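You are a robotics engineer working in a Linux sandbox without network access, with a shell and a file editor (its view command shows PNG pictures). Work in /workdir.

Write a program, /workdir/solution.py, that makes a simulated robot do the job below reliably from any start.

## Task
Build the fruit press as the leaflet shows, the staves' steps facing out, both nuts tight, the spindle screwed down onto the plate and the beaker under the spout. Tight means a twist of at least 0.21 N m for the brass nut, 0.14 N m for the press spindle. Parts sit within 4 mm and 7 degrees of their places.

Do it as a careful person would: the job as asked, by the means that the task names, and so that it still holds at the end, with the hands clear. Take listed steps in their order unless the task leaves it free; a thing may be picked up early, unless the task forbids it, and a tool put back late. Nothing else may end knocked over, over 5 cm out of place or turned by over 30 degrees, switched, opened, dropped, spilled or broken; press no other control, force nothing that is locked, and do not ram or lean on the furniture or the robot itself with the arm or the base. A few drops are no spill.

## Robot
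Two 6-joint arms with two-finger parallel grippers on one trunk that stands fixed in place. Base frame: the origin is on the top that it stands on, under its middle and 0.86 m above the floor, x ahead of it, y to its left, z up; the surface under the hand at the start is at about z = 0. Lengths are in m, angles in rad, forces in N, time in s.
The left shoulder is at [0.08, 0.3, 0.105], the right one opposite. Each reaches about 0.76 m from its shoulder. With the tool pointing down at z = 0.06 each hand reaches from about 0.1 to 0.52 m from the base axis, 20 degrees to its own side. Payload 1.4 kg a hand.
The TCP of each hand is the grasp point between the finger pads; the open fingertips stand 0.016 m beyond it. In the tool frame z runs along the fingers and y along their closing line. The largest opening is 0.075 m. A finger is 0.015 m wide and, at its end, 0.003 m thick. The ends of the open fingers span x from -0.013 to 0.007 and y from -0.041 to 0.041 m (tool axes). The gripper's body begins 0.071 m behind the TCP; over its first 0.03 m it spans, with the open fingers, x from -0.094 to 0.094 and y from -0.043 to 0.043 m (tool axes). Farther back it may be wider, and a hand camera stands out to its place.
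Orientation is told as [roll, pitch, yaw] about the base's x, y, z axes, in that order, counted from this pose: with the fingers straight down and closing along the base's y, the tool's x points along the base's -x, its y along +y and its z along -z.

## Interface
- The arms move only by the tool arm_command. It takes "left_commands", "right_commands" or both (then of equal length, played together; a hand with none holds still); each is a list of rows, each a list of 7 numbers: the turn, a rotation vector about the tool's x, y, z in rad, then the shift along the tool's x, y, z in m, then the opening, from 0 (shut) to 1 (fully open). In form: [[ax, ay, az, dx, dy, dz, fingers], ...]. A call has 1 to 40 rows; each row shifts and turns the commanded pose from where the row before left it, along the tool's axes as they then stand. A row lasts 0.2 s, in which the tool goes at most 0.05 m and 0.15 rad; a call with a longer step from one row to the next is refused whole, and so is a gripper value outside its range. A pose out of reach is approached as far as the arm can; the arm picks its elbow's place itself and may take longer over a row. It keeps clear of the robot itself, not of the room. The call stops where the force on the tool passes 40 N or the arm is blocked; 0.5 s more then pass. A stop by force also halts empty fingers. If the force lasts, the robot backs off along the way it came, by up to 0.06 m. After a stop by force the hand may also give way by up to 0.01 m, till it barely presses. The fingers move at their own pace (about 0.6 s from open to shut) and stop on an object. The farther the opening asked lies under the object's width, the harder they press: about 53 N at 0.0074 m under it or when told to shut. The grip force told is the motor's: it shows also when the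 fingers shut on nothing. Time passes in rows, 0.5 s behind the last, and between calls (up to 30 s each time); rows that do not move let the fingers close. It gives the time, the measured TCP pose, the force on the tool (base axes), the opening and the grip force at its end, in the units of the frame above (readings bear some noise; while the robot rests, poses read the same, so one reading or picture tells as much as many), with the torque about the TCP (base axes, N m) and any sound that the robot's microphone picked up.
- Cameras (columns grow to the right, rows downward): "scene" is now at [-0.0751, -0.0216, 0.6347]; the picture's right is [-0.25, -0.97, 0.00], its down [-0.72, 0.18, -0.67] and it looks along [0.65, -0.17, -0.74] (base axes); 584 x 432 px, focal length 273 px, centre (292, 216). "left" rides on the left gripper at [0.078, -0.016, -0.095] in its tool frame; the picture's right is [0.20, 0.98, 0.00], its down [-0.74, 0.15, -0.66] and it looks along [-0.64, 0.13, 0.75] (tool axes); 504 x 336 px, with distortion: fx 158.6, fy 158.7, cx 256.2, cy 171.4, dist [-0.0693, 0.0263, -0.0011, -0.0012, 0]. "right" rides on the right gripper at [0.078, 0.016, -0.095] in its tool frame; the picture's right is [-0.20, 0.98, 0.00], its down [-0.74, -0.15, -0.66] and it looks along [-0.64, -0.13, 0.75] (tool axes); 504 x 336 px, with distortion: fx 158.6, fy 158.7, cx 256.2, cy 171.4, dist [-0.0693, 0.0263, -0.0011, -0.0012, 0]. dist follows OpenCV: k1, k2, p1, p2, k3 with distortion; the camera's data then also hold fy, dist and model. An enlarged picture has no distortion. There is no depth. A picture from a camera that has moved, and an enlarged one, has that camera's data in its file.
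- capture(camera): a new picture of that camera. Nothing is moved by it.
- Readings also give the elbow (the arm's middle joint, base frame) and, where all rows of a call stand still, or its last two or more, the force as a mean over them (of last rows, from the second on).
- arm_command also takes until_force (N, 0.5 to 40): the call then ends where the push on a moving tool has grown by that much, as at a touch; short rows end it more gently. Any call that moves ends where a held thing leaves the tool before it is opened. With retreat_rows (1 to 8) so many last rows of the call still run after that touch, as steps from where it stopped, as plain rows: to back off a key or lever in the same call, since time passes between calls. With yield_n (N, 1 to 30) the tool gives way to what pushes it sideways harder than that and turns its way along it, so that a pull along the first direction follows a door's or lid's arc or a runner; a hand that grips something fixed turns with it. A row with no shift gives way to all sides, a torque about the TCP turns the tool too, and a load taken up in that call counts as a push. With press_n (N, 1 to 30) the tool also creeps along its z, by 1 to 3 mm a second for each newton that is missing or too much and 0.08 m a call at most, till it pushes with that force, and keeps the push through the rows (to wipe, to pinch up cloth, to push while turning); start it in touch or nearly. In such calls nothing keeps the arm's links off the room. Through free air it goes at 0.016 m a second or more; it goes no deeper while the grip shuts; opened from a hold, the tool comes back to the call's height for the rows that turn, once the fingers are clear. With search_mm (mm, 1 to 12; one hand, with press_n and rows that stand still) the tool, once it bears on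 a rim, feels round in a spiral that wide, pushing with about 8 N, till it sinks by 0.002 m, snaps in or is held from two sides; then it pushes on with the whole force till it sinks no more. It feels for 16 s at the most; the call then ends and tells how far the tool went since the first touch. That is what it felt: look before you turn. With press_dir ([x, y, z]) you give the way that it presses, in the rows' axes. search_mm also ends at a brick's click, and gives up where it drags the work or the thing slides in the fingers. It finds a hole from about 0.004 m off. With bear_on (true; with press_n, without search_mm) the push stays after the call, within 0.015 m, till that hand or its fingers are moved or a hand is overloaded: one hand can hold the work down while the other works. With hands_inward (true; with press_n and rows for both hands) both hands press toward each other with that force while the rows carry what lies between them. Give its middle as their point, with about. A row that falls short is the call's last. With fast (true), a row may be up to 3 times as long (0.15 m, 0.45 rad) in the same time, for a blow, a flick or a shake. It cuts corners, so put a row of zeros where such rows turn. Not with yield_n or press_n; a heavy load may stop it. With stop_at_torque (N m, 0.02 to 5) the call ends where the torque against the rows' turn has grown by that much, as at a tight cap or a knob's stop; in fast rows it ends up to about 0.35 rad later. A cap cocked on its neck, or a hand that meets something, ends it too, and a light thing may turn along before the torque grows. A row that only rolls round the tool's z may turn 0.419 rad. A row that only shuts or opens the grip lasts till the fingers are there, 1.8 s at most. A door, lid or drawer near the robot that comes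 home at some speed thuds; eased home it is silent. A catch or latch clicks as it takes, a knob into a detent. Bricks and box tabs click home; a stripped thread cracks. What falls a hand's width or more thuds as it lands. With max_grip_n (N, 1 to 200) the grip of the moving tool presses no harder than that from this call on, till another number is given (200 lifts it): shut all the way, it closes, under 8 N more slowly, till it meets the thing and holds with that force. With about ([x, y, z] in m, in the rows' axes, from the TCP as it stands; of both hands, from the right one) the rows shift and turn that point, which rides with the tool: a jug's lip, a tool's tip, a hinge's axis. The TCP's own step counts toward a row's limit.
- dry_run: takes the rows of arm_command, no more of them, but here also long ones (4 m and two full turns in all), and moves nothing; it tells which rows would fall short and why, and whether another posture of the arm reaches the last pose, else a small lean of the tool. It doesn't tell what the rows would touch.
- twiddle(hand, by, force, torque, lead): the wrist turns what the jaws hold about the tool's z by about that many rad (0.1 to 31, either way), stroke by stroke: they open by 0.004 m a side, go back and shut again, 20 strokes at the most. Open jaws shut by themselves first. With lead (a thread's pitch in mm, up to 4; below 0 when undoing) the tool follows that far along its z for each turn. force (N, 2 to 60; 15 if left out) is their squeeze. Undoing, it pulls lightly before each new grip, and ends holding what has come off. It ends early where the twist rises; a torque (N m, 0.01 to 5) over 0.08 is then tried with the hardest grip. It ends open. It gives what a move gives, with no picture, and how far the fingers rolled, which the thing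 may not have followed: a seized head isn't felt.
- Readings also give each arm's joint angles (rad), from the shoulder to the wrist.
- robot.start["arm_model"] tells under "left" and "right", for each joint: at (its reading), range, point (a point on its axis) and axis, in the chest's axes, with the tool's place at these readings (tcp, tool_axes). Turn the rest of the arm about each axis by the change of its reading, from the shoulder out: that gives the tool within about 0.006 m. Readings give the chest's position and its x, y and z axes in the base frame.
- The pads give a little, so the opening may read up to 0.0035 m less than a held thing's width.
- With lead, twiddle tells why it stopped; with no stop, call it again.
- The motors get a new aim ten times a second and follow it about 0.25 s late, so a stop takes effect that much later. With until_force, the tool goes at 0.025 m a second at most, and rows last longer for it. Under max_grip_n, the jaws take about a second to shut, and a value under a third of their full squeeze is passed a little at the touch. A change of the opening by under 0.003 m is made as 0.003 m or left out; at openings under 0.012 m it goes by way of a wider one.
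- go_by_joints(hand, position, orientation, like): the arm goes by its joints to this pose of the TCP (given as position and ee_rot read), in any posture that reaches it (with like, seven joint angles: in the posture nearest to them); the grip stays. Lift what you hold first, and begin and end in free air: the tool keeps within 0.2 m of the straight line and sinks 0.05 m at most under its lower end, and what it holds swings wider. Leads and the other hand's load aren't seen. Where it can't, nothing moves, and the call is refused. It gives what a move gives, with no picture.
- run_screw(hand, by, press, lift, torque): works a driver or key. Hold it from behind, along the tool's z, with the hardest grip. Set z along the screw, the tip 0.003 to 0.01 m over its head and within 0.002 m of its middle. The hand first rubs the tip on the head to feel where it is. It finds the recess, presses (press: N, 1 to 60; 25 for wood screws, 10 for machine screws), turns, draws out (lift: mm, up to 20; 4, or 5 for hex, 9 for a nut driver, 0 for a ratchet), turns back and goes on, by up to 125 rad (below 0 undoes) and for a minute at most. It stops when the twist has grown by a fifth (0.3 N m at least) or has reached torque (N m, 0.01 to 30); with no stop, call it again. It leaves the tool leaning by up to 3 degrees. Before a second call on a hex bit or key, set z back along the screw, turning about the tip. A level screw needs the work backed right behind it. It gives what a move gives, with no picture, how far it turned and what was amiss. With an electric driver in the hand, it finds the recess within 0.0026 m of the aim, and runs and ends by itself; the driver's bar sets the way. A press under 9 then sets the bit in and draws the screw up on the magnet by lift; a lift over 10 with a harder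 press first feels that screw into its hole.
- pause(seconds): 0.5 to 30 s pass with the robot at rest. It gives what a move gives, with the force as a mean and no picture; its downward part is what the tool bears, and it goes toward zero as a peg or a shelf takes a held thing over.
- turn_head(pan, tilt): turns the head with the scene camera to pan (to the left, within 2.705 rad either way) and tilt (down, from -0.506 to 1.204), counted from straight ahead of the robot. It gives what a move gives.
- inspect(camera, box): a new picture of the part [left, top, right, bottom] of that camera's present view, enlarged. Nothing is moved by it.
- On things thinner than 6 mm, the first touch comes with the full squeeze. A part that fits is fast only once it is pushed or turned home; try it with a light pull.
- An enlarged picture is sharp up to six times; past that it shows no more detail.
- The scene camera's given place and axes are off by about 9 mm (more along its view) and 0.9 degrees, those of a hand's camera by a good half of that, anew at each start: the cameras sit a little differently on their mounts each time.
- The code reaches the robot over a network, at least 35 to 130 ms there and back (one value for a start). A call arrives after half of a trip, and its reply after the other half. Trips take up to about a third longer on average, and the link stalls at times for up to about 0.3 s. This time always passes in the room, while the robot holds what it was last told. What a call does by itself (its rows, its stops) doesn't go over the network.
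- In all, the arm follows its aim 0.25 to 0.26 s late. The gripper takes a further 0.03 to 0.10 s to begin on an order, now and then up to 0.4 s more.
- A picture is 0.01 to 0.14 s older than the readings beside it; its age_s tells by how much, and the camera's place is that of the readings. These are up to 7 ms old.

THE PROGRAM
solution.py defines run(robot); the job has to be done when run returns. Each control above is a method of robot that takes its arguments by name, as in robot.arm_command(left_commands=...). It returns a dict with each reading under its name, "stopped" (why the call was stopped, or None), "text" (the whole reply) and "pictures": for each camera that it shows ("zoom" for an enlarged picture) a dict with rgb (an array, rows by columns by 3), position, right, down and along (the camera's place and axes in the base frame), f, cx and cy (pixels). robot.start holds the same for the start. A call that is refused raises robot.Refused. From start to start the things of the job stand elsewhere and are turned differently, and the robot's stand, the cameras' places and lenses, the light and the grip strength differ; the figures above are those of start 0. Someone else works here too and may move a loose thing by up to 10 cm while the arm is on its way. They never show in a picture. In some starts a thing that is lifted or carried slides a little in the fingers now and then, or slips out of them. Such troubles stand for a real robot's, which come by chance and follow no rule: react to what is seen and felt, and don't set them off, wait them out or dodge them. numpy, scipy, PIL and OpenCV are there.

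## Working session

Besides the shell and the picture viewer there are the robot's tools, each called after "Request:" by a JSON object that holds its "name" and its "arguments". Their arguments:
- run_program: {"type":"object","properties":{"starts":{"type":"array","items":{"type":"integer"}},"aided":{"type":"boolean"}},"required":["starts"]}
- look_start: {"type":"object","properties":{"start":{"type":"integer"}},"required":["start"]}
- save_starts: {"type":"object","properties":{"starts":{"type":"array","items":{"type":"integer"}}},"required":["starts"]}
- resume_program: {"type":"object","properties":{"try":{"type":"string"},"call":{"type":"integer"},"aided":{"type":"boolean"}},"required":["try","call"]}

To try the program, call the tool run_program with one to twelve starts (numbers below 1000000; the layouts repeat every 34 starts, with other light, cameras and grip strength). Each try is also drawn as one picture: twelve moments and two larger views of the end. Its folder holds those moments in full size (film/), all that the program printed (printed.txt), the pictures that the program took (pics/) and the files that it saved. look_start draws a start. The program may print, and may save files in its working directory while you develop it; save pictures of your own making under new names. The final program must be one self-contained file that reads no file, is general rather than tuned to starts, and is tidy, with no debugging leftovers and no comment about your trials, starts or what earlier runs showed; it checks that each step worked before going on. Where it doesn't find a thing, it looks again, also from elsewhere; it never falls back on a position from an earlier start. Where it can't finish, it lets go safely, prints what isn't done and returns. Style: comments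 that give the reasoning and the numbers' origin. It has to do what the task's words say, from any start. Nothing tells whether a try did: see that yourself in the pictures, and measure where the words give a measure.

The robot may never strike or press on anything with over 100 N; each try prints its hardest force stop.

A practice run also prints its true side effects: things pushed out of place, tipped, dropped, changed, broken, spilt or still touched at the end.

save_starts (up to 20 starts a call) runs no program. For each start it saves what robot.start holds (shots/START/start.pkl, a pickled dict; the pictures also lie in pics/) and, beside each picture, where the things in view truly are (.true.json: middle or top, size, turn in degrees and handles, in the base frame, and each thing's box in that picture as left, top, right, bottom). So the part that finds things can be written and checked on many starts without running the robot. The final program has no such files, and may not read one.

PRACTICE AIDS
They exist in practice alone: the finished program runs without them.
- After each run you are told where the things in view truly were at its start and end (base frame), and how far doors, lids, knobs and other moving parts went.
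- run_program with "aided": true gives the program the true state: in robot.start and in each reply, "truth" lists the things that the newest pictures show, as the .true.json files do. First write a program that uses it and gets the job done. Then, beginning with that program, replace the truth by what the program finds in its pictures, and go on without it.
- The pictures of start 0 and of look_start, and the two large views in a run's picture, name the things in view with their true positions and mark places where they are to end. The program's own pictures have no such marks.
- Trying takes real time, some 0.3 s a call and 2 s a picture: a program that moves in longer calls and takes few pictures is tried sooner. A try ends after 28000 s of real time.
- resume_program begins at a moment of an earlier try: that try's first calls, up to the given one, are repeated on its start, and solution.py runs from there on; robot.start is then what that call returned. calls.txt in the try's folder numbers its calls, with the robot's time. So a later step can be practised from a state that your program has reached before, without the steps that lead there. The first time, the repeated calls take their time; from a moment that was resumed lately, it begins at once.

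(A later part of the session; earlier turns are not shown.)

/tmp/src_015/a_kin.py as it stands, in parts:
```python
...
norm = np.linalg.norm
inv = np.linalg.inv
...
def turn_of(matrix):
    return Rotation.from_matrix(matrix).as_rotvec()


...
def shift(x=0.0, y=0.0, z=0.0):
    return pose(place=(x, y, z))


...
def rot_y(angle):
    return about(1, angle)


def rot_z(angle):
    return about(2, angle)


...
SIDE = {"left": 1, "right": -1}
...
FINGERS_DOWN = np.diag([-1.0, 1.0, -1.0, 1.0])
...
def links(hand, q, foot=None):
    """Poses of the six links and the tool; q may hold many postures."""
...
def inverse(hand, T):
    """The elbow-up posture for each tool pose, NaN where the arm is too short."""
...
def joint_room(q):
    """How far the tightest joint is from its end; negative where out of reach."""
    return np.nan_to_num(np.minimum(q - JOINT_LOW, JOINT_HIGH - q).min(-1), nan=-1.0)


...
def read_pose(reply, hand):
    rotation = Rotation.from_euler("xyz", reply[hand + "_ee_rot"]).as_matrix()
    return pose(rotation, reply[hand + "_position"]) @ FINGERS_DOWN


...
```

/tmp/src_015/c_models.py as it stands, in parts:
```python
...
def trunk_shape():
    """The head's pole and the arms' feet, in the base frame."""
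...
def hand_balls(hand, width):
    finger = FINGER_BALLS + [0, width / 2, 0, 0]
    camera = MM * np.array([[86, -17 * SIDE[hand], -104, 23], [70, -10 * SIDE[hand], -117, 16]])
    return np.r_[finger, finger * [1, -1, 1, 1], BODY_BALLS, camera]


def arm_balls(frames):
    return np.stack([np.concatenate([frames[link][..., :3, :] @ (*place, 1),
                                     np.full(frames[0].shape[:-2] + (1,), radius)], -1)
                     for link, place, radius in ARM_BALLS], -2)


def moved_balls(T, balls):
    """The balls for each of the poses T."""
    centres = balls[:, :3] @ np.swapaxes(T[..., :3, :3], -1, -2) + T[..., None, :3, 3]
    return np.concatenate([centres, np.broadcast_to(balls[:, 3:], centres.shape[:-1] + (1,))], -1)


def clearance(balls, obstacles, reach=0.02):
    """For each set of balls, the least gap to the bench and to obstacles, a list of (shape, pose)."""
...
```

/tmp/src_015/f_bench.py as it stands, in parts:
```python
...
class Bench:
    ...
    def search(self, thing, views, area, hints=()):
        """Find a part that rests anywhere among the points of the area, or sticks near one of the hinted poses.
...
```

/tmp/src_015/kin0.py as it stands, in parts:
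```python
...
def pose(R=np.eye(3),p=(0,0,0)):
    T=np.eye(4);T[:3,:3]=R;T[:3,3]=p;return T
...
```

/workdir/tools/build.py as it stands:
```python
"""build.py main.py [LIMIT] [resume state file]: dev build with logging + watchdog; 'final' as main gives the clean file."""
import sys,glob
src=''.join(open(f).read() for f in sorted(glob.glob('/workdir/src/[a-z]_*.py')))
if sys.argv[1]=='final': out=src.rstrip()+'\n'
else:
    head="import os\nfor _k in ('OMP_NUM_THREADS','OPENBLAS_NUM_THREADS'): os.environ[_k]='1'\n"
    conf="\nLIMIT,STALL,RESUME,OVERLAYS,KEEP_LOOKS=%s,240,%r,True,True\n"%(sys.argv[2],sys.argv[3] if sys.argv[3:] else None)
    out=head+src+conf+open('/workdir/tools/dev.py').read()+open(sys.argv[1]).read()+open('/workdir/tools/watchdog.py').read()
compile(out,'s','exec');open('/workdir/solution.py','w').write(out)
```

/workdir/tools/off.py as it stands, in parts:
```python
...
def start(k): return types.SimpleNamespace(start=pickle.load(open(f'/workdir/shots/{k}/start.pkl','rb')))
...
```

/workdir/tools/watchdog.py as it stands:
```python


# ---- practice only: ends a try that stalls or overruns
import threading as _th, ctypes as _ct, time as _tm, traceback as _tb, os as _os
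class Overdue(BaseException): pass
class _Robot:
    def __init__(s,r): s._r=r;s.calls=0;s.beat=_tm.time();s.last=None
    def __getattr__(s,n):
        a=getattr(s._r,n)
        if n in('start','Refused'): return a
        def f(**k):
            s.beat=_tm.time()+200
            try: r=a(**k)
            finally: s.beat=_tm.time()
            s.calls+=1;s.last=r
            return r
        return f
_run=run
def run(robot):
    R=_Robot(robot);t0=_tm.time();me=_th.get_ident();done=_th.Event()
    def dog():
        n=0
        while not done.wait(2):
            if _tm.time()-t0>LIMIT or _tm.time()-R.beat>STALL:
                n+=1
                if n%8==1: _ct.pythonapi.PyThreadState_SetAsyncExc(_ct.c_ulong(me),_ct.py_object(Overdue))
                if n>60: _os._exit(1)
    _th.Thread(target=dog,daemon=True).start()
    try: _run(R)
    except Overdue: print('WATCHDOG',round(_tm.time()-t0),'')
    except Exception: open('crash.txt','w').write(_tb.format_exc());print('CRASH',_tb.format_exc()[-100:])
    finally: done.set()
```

View /workdir/v/a.png

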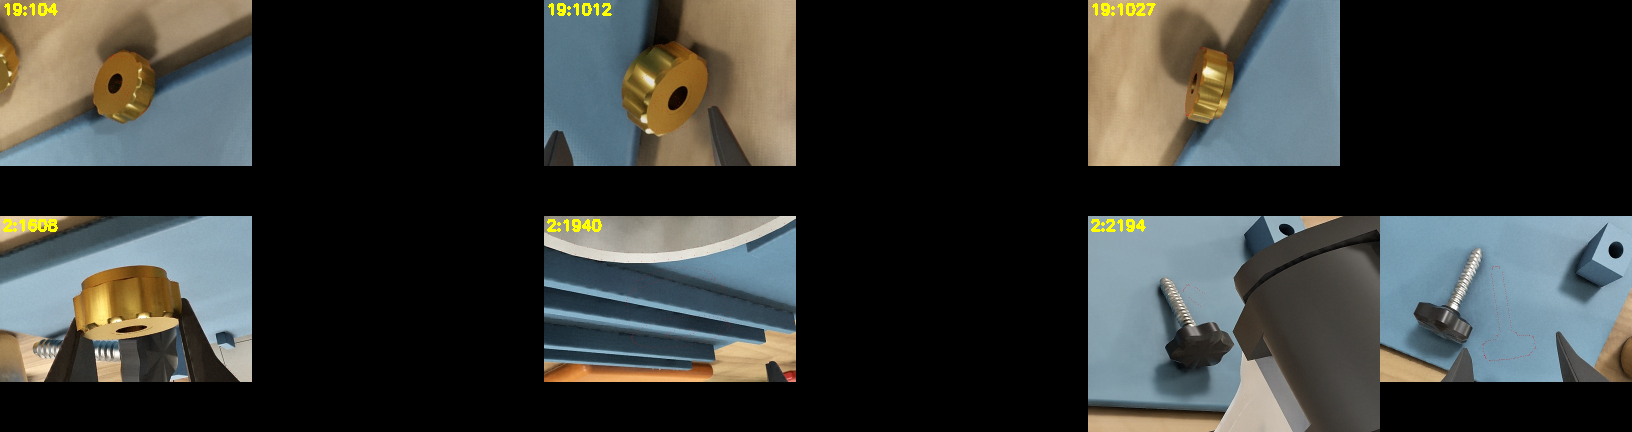

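```bash
cd /workdir && cat > tools/ll <<'EOF'
#!/bin/bash
# ll RUN START from to [width] [grep]: with leads
awk -v a=$3 -v b=$4 '$1>=a&&$1<=b' /workdir/runs/$1_start$2/log.txt | grep -v " miss " | grep -E "${6:-.}" | sed 's/ M \[[^]]*\]//; s/  */ /g; s/ [0-9]*\/[0-9]*\/[0-9]* / /; s/<_//; s/, / /g; s/\(left\|right\) hand out of reach.*short by/SHORT/; s/stops so far.*//' | cut -c1-${5:-150}
EOF
chmod +x tools/ll; tools/ll 015 2 1593 1616 170 " r [a-z]"| grep -v look; tools/ll 015 2 1923 1938 170 " r [a-z]|SINK"| grep -v look; grep "^160[0-5] " runs/015_start2/calls.txt | cut -c1-300 | head -3
```

```text
1593 r travel<grasp 18 at [-196.8 -300.1 38. ] lead [ 0.1 -1. -1.1 0.7 3.9 -2.8] F [0.2 -1.3 0.4] w 42.9 0.0 
1595 r slide 1 at [-197.1 -297.3 27.4] lead [-0.5 -1. -0.9 0.9 2.4 -3.1] F [0.0 -1.8 1.9] w 42.9 0.0 
1596 r slide 1 at [-196.9 -298.2 18.8] lead [-0.3 -0.8 -0.7 1.1 1.6 -3. ] F [-0.3 0.7 0.9] w 42.9 0.1 
1598 r slide 1 at [-197.3 -299.8 16.9] lead [ 0.1 0. -0. 0. -0. -0. ] F [-0.5 -0.3 1.6] w 42.9 0.1 SHORT 0.004 m and 0.0 rad)
1599 r slide 1 at [-197.2 -299.5 16.2] lead [ 0.1 0.1 -0. 0. -0. 0. ] F [-0.3 -0.6 0.6] w 42.9 0.1 SHORT 0.003 m and 0.0 rad)
1600 r slide 1 at [-197.2 -299.5 16.2] lead [-0.3 0. -0.1 -0.1 0.4 -2.5] F [0.5 -0.3 0.1] w 42.9 0.0 
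1601 r slide 1 at [-197.2 -299.5 16.2] lead [-0.7 -0. -0.2 -0.2 0.7 -4.9] F [-1.0 0.2 0.7] w 42.9 0.1 
1602 r slide 1 at [-197.2 -299.5 16.2] lead [-1.1 -0.1 -0.3 -0.3 1.1 -7.4] F [0.3 -0.1 1.3] w 42.9 0.1 
1603 r slide 1 at [-197.2 -299.5 16.2] lead [-1.5 -0.2 -0.4 -0.4 1.5 -9.8] F [-0.2 -0.1 0.5] w 42.9 0.1 
1604 r slide 1 at [-197.2 -299.5 16.2] lead [ -1.9 -0.2 -0.5 -0.5 1.8 -12.3] F [-0.6 0.3 0.4] w 42.9 0.1 
1605 r slide 1 at [-197.2 -299.5 16.2] lead [ -2.3 -0.3 -0.6 -0.6 2.2 -14.7] F [-0.2 0.3 0.6] w 42.9 0.0 
1606 r shut<grasp 1 {'max_grip_n': 200} at [-197.2 -300. 16.2] lead [ -2.2 -0.3 -0.6 -0.5 2.6 -14.8] F [1.1 0.3 2.0] w 26.7 51.2 
1607 r slide 4 at [-196.9 -297.1 34.3] lead [-3. -0. -0.5 -0.8 0.9 -9.3] F [0.6 -0.2 -1.0] w 26.7 51.0 
1609 r travel<advance 24 at [ -1.7 82. 267.4] lead [ -2. -0.3 -0.3 4.7 14.8 -28.8] F [-1.7 -0.4 -2.1] w 26.7 51.3 
1613 r slide 2 at [ 0.9 89.6 239.2] lead [ -1.7 -1.1 -0.3 1.3 12. -26.6] F [1.2 0.7 -0.5] w 26.7 50.7 
1614 r slide 1 at [ -0.6 89.7 235.4] lead [ -1.9 -0.8 -0.2 1.7 11.8 -28. ] F [1.3 -0.4 0.6] w 26.7 50.8 
1923 r travel<set_down 24 at [-92.8 258.7 74.4] lead [ -2.8 0.4 -0.3 4.2 1.3 -43.3] F [0.7 -0.1 0.0] w 26.7 51.4 
1924 r travel<set_down 8 at [-58. 240.1 66.2] lead [ -1.8 -0.2 -1. 4.4 0.2 -35.3] F [2.1 0.4 0.7] w 26.7 51.0 
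1926 r slide 2 at [-56. 242.8 49.2] lead [ -2.3 0.2 -0.9 6.9 -2.2 -41.3] F [-0.4 0.8 0.3] w 26.7 51.0 
1927 r slide 1 at [-56. 242.2 42.5] lead [ -2. 0.2 -0.7 7.5 -2.5 -41.5] F [-0.1 0.1 1.2] w 26.7 50.6 
1928 r slide 1 at [-55.5 241.7 37. ] lead [ -2.1 0.1 -0.7 7.4 -2.1 -40.9] F [-0.8 1.0 1.2] w 26.7 50.8 
1929 r slide 1 at [-56.2 239.1 35.5] lead [ -1.4 -0.3 -0.6 7.8 0.1 -31.1] F [-1.7 -0.2 -1.6] w 26.7 50.3 
1930 r slide 1 at [-55.9 239.4 35.8] lead [ -1.6 -0.3 -0.6 8.6 0.6 -31.8] F [-1.8 -2.0 -0.9] w 26.7 50.8 
1931 r slide 1 at [-55.5 240. 36.6] lead [ -1.9 -0.2 -0.6 8.6 0.4 -32.3] F [-0.8 -0.4 -0.9] w 26.7 51.1 
1932 r slide 1 at [-55.5 240. 36.6] lead [ -1.9 -0.2 -0.6 8.7 0.4 -32.1] F [-1.1 -1.5 -1.2] w 26.7 51.3 
1933 r slide 1 at [-55.1 240.8 38.4] lead [ -2. -0.2 -0.6 8.3 -0.3 -33.9] F [-1.1 -0.9 -0.5] w 26.7 51.6 
1934 r slide 1 at [-55.3 240.4 38.1] lead [ -1.9 -0.2 -0.6 8.2 -0.3 -33.1] F [-0.9 -1.7 -1.7] w 26.7 51.0 
1935 r slide 1 at [-55.3 240.4 38.1] lead [ -1.9 -0.2 -0.6 8.3 -0.3 -33.2] F [-0.9 -1.8 -0.5] w 26.7 50.5 
1936 r sink 6 at [-56.8 237.6 39.5] lead [ -0.6 -0.4 -0.6 7.5 1.5 -24.3] F [0.3 0.8 -1.8] w 26.7 51.0 
1937 r sink 1 at [-56.8 237.7 43.3] lead [ -0.8 -0.3 -0.5 7.3 1.7 -24.5] F [-1.5 -0.2 -1.9] w 26.7 51.4 
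1937 SINK [-3. 2.] behind 4.5
1938 r let_go<set_down 2 at [-57.9 237.3 77.9] lead [ -1.4 0.1 -0.1 4.8 2.5 -26.6] F [0.8 -1.1 -1.0] w 42.6 0.0 
1600 2119.8 s arm_command
1601 2120.7 s arm_command
1602 2121.5 s arm_command
```

```bash
cd /workdir && cat > tools/leads.py <<'EOF'
import re,sys,glob,numpy as np
for d in sorted(glob.glob('/workdir/runs/%s_start*'%sys.argv[1])):
    for h in 'lr':
        L=[np.array(re.search(r'lead \[(.*?)\]',l).group(1).split(),float) for l in open(d+'/log.txt') if re.search(r' %s travel<(park|attend|grasp|calib)'%h,l)]
        if L: print(d[-7:],h,' '.join('%.0f'%np.linalg.norm(np.median(c,0)[3:]) for c in np.array_split(np.array(L),min(12,len(L)))),'| sd',np.std(L,0)[3:].round(1))
EOF
python tools/leads.py 015; grep -l go_by_joints runs/*/calls.txt | head -3; grep -n "go_by_joints" exp/*.py | head -5
```

```text
start11 l 2 3 1 4 5 5 8 9 6 8 7 5 | sd [2.2 2.  4.1]
start11 r 1 5 1 1 2 3 1 5 2 2 3 5 | sd [2.  1.6 2.9]
start12 l 1 5 7 5 4 5 6 5 6 5 5 5 | sd [2.8 1.7 3. ]
start12 r 3 1 2 3 2 3 3 2 2 3 2 11 | sd [2.3 2.  3.8]
start15 l 3 3 1 1 3 4 6 3 3 6 6 5 | sd [2.6 2.  3.7]
start15 r 2 2 1 2 3 2 5 4 4 5 3 5 | sd [2.4 1.8 2.4]
start16 l 1 2 2 2 4 1 5 3 3 4 3 10 | sd [2.4 1.6 3.6]
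start16 r 1 2 1 1 2 3 4 3 3 2 2 4 | sd [1.7 2.  2.8]
start17 l 1 1 4 2 3 5 3 4 4 3 3 3 | sd [1.8 1.9 2.6]
start17 r 3 2 3 5 3 3 3 4 4 4 5 2 | sd [1.6 1.5 2.8]
start18 l 1 0 0 1 5 4 4 1 2 5 7 7 | sd [2.5 1.7 2.7]
start18 r 2 2 2 2 2 2 1 2 2 2 3 5 | sd [2.1 1.5 3.7]
start19 l 0 1 3 2 4 2 3 3 3 3 1 4 | sd [2.3 1.7 2.9]
start19 r 2 1 2 2 4 3 2 4 1 2 1 2 | sd [2.2 1.6 3. ]
_start2 l 1 1 2 3 3 1 1 1 2 2 6 3 | sd [2.2 1.9 2.9]
_start2 r 1 1 1 2 4 7 6 6 5 5 16 6 | sd [2.3 2.3 7. ]
_start3 l 2 4 1 1 2 4 1 2 2 2 2 2 | sd [1.5 1.8 2.4]
_start3 r 2 1 1 2 3 2 3 5 3 2 5 0 | sd [2.1 1.7 3.9]
start35 l 1 1 2 3 5 4 3 2 4 4 3 3 | sd [2.2 2.1 2.9]
start35 r 3 1 2 2 3 2 2 3 2 2 4 3 | sd [1.9 1.4 3.4]
runs/011_start0/calls.txt
runs/011_start1/calls.txt
runs/011_start10/calls.txt
```

```bash
cd /workdir && grep -c go_by_joints runs/01[0-4]*/calls.txt | grep -v ":0" | tr '\n' ' '; grep -B1 -A1 go_by_joints runs/011_start0/calls.txt | head -7; ls runs/011_start0 | grep -v "^o_\|^look_\|^state_\|^trouble" ; grep -rl go_by_joints /tmp/*.py /tmp/src* /workdir/tools /workdir/runs/*/*.py 2>/dev/null | head
```

```text
runs/011_start0/calls.txt:1 runs/011_start1/calls.txt:2 runs/011_start10/calls.txt:2 runs/011_start11/calls.txt:1 runs/011_start12/calls.txt:1 runs/011_start13/calls.txt:1 runs/011_start14/calls.txt:1 runs/011_start3/calls.txt:1 runs/011_start4/calls.txt:2 runs/011_start5/calls.txt:1 runs/011_start6/calls.txt:1 runs/011_start7/calls.txt:2 46 56.9 s arm_command
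47 57.7 s go_by_joints
48 58.5 s arm_command
calls.txt
film
film.png
log.txt
pics
printed.txt
sends.txt
solution.py
start.pkl
/workdir/runs/011_start0/solution.py
/workdir/runs/011_start1/solution.py
/workdir/runs/011_start10/solution.py
/workdir/runs/011_start11/solution.py
/workdir/runs/011_start12/solution.py
/workdir/runs/011_start13/solution.py
/workdir/runs/011_start14/solution.py
/workdir/runs/011_start3/solution.py
/workdir/runs/011_start4/solution.py
/workdir/runs/011_start5/solution.py
```

```bash
cd /workdir && grep -B10 -A5 go_by_joints runs/011_start0/solution.py; for k in 0 1 4; do c=$(grep -m1 go_by_joints runs/011_start$k/calls.txt | cut -d' ' -f1); tools/ll 011 $k $((c-1)) $((c+3)) 140 "lead"; done
```

```text
        for i in range(0, len(rows), 40):
            self.take_in(self.robot.arm_command(**{arm.hand + "_commands": rows[i:i + 40]}, **options))
            stop = self.reply["stopped"] or ("out of reach" if "out of reach" in self.reply["text"] else None)
            if stop:
                arm.aim, arm.adrift = read_pose(self.reply, arm.hand), True
                raise Stopped("the %s arm was stopped: %s" % (arm.hand, stop))

    def anchor(self, arm):
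        """Rows are relative, and after a stop the command is only roughly known: set it outright."""
        T = read_pose(self.reply, arm.hand)
        self.take_in(self.robot.go_by_joints(hand=arm.hand, position=list(self.reply[arm.hand + "_position"]),
                                             orientation=list(self.reply[arm.hand + "_ee_rot"]),
                                             like=list(self.reply[arm.hand + "_joint angles"])))
        arm.aim, arm.adrift = T, False

    def follow(self, arm, corners):
46 r follow<travel 9 at [-182. -119.3 254.9] lead [ 0.3 -0.2 0.2 -1.1 1. -1.2] F [1.1 -0.3 1.3] w 20.0 0.1 
48 r run<run 1 at [-182. -119.3 254.9] lead [ 0. -0. 0.1 -0.1 0.2 -0. ] F [0.0 -0.1 -0.3] w 20.0 0.0 
50 l follow<travel 14 at [-85.2 108.8 262.8] lead [-0. -0.7 -0.4 1.6 -4.7 1.7] F [0.8 1.6 -0.8] w 20.0 0.1 
45 r follow<travel 15 at [ -44.5 -383.4 254.8] lead [ 0.6 0.6 -0.2 -2.5 1.4 -1.5] F [0.3 0.9 0.5] w 20.1 0.0 
47 r run<run 1 at [ -44.5 -383.4 254.8] lead [-0. -0. -0.2 -0. -0.2 -0. ] F [-0.2 0.5 0.0] w 20.1 0.1 
49 l follow<travel 13 at [-109.8 -38.7 221.2] lead [ 0.2 -0.6 -0.3 -1.3 -1.6 2.1] F [0.6 1.2 -2.4] w 19.7 0.0 
44 r follow<travel 9 at [-201.1 -240.7 253.5] lead [ 0.3 -0.4 -0.1 1.3 0.4 -0.1] F [-0.3 0.1 1.2] w 20.4 0.0 
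46 r run<run 1 at [-201.1 -240.6 253.5] lead [ 0. -0.1 -0.1 0.1 -0.1 -0. ] F [0.6 -0.2 -0.2] w 20.4 0.1 
48 l follow<travel 30 at [-114.1 11.9 250.5] lead [ 0.7 -0.6 -0.5 -0. -2.9 1.1] F [-0.6 1.2 -1.5] w 19.9 0.2 
```

```bash
cd /workdir
cat > exp/dry.py <<'EOF'

def run(robot):
    rng = np.random.default_rng(int(abs(robot.start['pictures']['scene']['position'][0]) * 1e7)); out = []; tr = [(trunk_shape(), np.eye(4))]; t0 = _time.time()
    for h in ('right', 'left'):
        n = 30000; s = SIDE[h]
        T = pose(place=rng.uniform((0.06, -0.12, 0.02), (0.28, 0.5, 0.2), (n, 3)) * [1, s, 1]) @ rot_z(rng.uniform(0, 7, n)) @ rot_y(rng.uniform(0, 1.3, n)) @ FINGERS_DOWN @ rot_z(rng.uniform(0, 7, n))
        q = inverse(h, T); ok = joint_room(q) > 0.06; T, q = T[ok][:4000], q[ok][:4000]; m = 0
        for A, p in zip(T, q):
            F = links(h, p); b = np.r_[moved_balls(A, hand_balls(h, .04)), arm_balls(F)[1:]]
            g = clearance(b + [0, 0, 1, 0], [(tr[0][0], shift(z=1))], .1)
            if (b[:, 2] - b[:, 3]).min() < 0 or not -0.005 < g < 0.08: continue
            step = inv(read_pose(robot.start, h)) @ A
            try: r = robot.dry_run(**{h + '_commands': [np.r_[turn_of(step[:3, :3]), step[:3, 3], .55].tolist()]})
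            except robot.Refused as e: r = dict(text='REFUSED %s' % e)
            out.append((h, A, p, g, {k: v for k, v in r.items() if k != 'pictures'})); m += 1
            if m > 450 or _time.time() - t0 > (130 if h == 'right' else 260): break
    _pk.dump(out, open('dry.pkl', 'wb')); print(len(out), round(_time.time() - t0))
EOF
python tools/build.py exp/dry.py 500
```

```text
(no output)
```

Request:
{"name": "run_program", "arguments": {"starts": [0,1,2]}}

```text
start 0: the program ran to its end; ended at 96 s after 902 calls; force stops 0; side effects: none; picture: runs/016_start0/film.png
truly, at the start (base frame, m): press stand middle [0.353, -0.12, 0.11], turned -84.0 degrees; oak stave middle [0.351, 0.255, 0.052], turned -85.0 degrees; oak stave middle [0.356, 0.204, 0.052], turned -85.0 degrees; oak stave middle [0.36, 0.152, 0.052], turned -85.0 degrees; oak stave middle [0.365, 0.1, 0.052], turned -85.0 degrees; oak stave middle [0.37, 0.048, 0.052], turned -85.0 degrees; oak stave middle [0.417, 0.262, 0.052], turned -85.0 degrees; oak stave middle [0.422, 0.21, 0.052], turned -85.0 degrees; oak stave middle [0.427, 0.158, 0.052], turned -85.0 degrees; oak stave middle [0.432, 0.106, 0.052], turned -85.0 degrees; oak stave middle [0.437, 0.055, 0.052], turned -85.0 degrees; steel hoop middle [0.244, 0.181, 0.027], turned -85.0 degrees; mash sieve middle [0.315, -0.324, 0.053], turned -135.0 degrees; press plate middle [0.175, -0.343, 0.017], turned -109.0 degrees; press beam middle [0.478, -0.384, 0.034], turned -85.0 degrees; juice beaker middle [0.222, 0.045, 0.034], turned -50.0 degrees
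truly, at the end (base frame, m): press stand middle [0.353, -0.12, 0.11], turned -84.0 degrees; oak stave middle [0.351, 0.255, 0.052], turned -85.0 degrees; oak stave middle [0.356, 0.204, 0.052], turned -85.0 degrees; oak stave middle [0.36, 0.152, 0.052], turned -85.0 degrees; oak stave middle [0.365, 0.1, 0.052], turned -85.0 degrees; oak stave middle [0.37, 0.048, 0.052], turned -85.0 degrees; oak stave middle [0.417, 0.262, 0.052], turned -85.0 degrees; oak stave middle [0.422, 0.21, 0.052], turned -85.0 degrees; oak stave middle [0.427, 0.158, 0.052], turned -85.0 degrees; oak stave middle [0.432, 0.106, 0.052], turned -85.0 degrees; oak stave middle [0.437, 0.055, 0.052], turned -85.0 degrees; steel hoop middle [0.244, 0.181, 0.027], turned -85.0 degrees; mash sieve middle [0.315, -0.324, 0.053], turned -135.0 degrees; press plate middle [0.175, -0.343, 0.017], turned -109.0 degrees; press beam middle [0.478, -0.384, 0.034], turned -85.0 degrees; juice beaker middle [0.222, 0.045, 0.034], turned -50.0 degrees
902 141

start 1: the program ran to its end; ended at 60 s after 902 calls; force stops 0; side effects: none; picture: runs/016_start1/film.png
truly, at the start (base frame, m): press stand middle [0.312, 0.12, 0.11], turned -101.0 degrees; oak stave middle [0.461, 0.476, 0.052], turned -100.0 degrees; oak stave middle [0.453, 0.424, 0.052], turned -100.0 degrees; oak stave middle [0.444, 0.373, 0.052], turned -100.0 degrees; oak stave middle [0.436, 0.322, 0.052], turned -100.0 degrees; oak stave middle [0.427, 0.27, 0.052], turned -100.0 degrees; oak stave middle [0.527, 0.465, 0.052], turned -100.0 degrees; oak stave middle [0.519, 0.413, 0.052], turned -100.0 degrees; oak stave middle [0.51, 0.362, 0.052], turned -100.0 degrees; oak stave middle [0.502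, 0.311, 0.052], turned -100.0 degrees; oak stave middle [0.493, 0.259, 0.052], turned -100.0 degrees; steel hoop middle [0.339, 0.431, 0.027], turned -100.0 degrees; mash sieve middle [0.338, -0.08, 0.053], turned -100.0 degrees; press plate middle [0.19, -0.058, 0.029], turned 134.0 degrees; press beam middle [0.42, -0.175, 0.034], turned -100.0 degrees; juice beaker middle [0.246, 0.306, 0.034], turned -88.0 degrees
truly, at the end (base frame, m): press stand middle [0.312, 0.12, 0.11], turned -101.0 degrees; oak stave middle [0.461, 0.476, 0.052], turned -100.0 degrees; oak stave middle [0.453, 0.424, 0.052], turned -100.0 degrees; oak stave middle [0.444, 0.373, 0.052], turned -100.0 degrees; oak stave middle [0.436, 0.322, 0.052], turned -100.0 degrees; oak stave middle [0.427, 0.27, 0.052], turned -100.0 degrees; oak stave middle [0.527, 0.465, 0.052], turned -100.0 degrees; oak stave middle [0.519, 0.413, 0.052], turned -100.0 degrees; oak stave middle [0.51, 0.362, 0.052], turned -100.0 degrees; oak stave middle [0.502, 0.311, 0.052], turned -100.0 degrees; oak stave middle [0.493, 0.259, 0.052], turned -100.0 degrees; steel hoop middle [0.339, 0.431, 0.027], turned -100.0 degrees; mash sieve middle [0.338, -0.08, 0.053], turned -100.0 degrees; press plate middle [0.19, -0.058, 0.029], turned 134.0 degrees; press beam middle [0.42, -0.175, 0.034], turned -100.0 degrees; juice beaker middle [0.246, 0.306, 0.034], turned -88.0 degrees
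902 116

start 2: the program ran to its end; ended at 106 s after 902 calls; force stops 0; side effects: none; picture: runs/016_start2/film.png
truly, at the start (base frame, m): press stand middle [0.297, -0.133, 0.11], turned -90.0 degrees; oak stave middle [0.377, 0.244, 0.052], turned -92.0 degrees; oak stave middle [0.374, 0.192, 0.052], turned -92.0 degrees; oak stave middle [0.372, 0.14, 0.052], turned -92.0 degrees; oak stave middle [0.37, 0.088, 0.052], turned -92.0 degrees; oak stave middle [0.368, 0.036, 0.052], turned -92.0 degrees; oak stave middle [0.443, 0.241, 0.052], turned -92.0 degrees; oak stave middle [0.441, 0.189, 0.052], turned -92.0 degrees; oak stave middle [0.439, 0.137, 0.052], turned -92.0 degrees; oak stave middle [0.437, 0.085, 0.052], turned -92.0 degrees; oak stave middle [0.435, 0.033, 0.052], turned -92.0 degrees; steel hoop middle [0.261, 0.185, 0.027], turned -92.0 degrees; mash sieve middle [0.322, -0.322, 0.053], turned -92.0 degrees; press plate middle [0.224, -0.351, 0.029], turned -2.0 degrees; press beam middle [0.416, -0.406, 0.034], turned -92.0 degrees; juice beaker middle [0.255, 0.05, 0.034], turned -92.0 degrees
truly, at the end (base frame, m): press stand middle [0.297, -0.133, 0.11], turned -90.0 degrees; oak stave middle [0.377, 0.244, 0.052], turned -92.0 degrees; oak stave middle [0.374, 0.192, 0.052], turned -92.0 degrees; oak stave middle [0.372, 0.14, 0.052], turned -92.0 degrees; oak stave middle [0.37, 0.088, 0.052], turned -92.0 degrees; oak stave middle [0.368, 0.036, 0.052], turned -92.0 degrees; oak stave middle [0.443, 0.241, 0.052], turned -92.0 degrees; oak stave middle [0.441, 0.189, 0.052], turned -92.0 degrees; oak stave middle [0.439, 0.137, 0.052], turned -92.0 degrees; oak stave middle [0.437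, 0.085, 0.052], turned -92.0 degrees; oak stave middle [0.435, 0.033, 0.052], turned -92.0 degrees; steel hoop middle [0.261, 0.185, 0.027], turned -92.0 degrees; mash sieve middle [0.322, -0.322, 0.053], turned -92.0 degrees; press plate middle [0.224, -0.351, 0.029], turned -2.0 degrees; press beam middle [0.416, -0.406, 0.034], turned -92.0 degrees; juice beaker middle [0.255, 0.05, 0.034], turned -92.0 degrees
902 137
```

```bash
cd /workdir; wc src/*.py; ls exp tools
```

```text
   189    898   6290 src/a_kin.py
   187   1120   8390 src/b_shape.py
   273   1662  11323 src/c_models.py
   200   1513  11344 src/d_view.py
   351   1921  16411 src/e_world.py
   227   1664  13784 src/f_bench.py
   228   1470  11888 src/g_motion.py
   259   1679  14843 src/h_eyes.py
   142   1185   9058 src/i_plan.py
   157    878   7327 src/j_hands.py
   140    857   7091 src/k_screws.py
    50    116   2329 src/kin0.py
   270   1367  12851 src/l_job.py
  2673  16330 132929 total
## run 013: 12 starts thrashed memory (4 GB box; keep each program < 280 MB). src now has k_screws.py, l_job.py (run()). exp/full.py = full job + overload test.
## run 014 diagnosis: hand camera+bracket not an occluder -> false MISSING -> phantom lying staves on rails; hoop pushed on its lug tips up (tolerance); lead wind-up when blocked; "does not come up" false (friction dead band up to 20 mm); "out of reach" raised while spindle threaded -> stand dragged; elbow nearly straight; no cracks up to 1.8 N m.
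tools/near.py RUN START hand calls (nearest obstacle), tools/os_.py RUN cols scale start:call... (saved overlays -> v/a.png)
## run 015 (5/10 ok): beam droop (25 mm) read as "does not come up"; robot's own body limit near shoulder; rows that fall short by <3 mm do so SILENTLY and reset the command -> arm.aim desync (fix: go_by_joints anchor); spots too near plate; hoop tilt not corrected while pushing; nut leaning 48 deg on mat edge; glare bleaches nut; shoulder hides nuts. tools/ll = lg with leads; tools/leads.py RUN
exp:
dry.py
e1.py
e2.py
e3.py
e4.py
e5.py
full.py
m1.py
m2.py
m3.py

tools:
an1.py
an2.py
an3.py
an4.py
an5.py
an6.py
an7.py
build.py
c10.py
dev.py
dims.py
ed.py
feas.py
feas2.py
fitdims.py
ld.py
leads.py
lg
ll
mock.py
mont.py
near.py
off.py
os_.py
ov.py
pmodels.py
r19
r20
rect.py
sfm.py
t1.py
t10.py
t11.py
t12.py
t13.py
t14.py
t15.py
t16.py
t17.py
t18.py
t19.py
t2.py
t20.py
t21.py
t22.py
t23.py
t24.py
t25.py
t3.py
t30.py
t4.py
t5.py
t6.py
t7.py
t8.py
t9.py
watchdog.py
```

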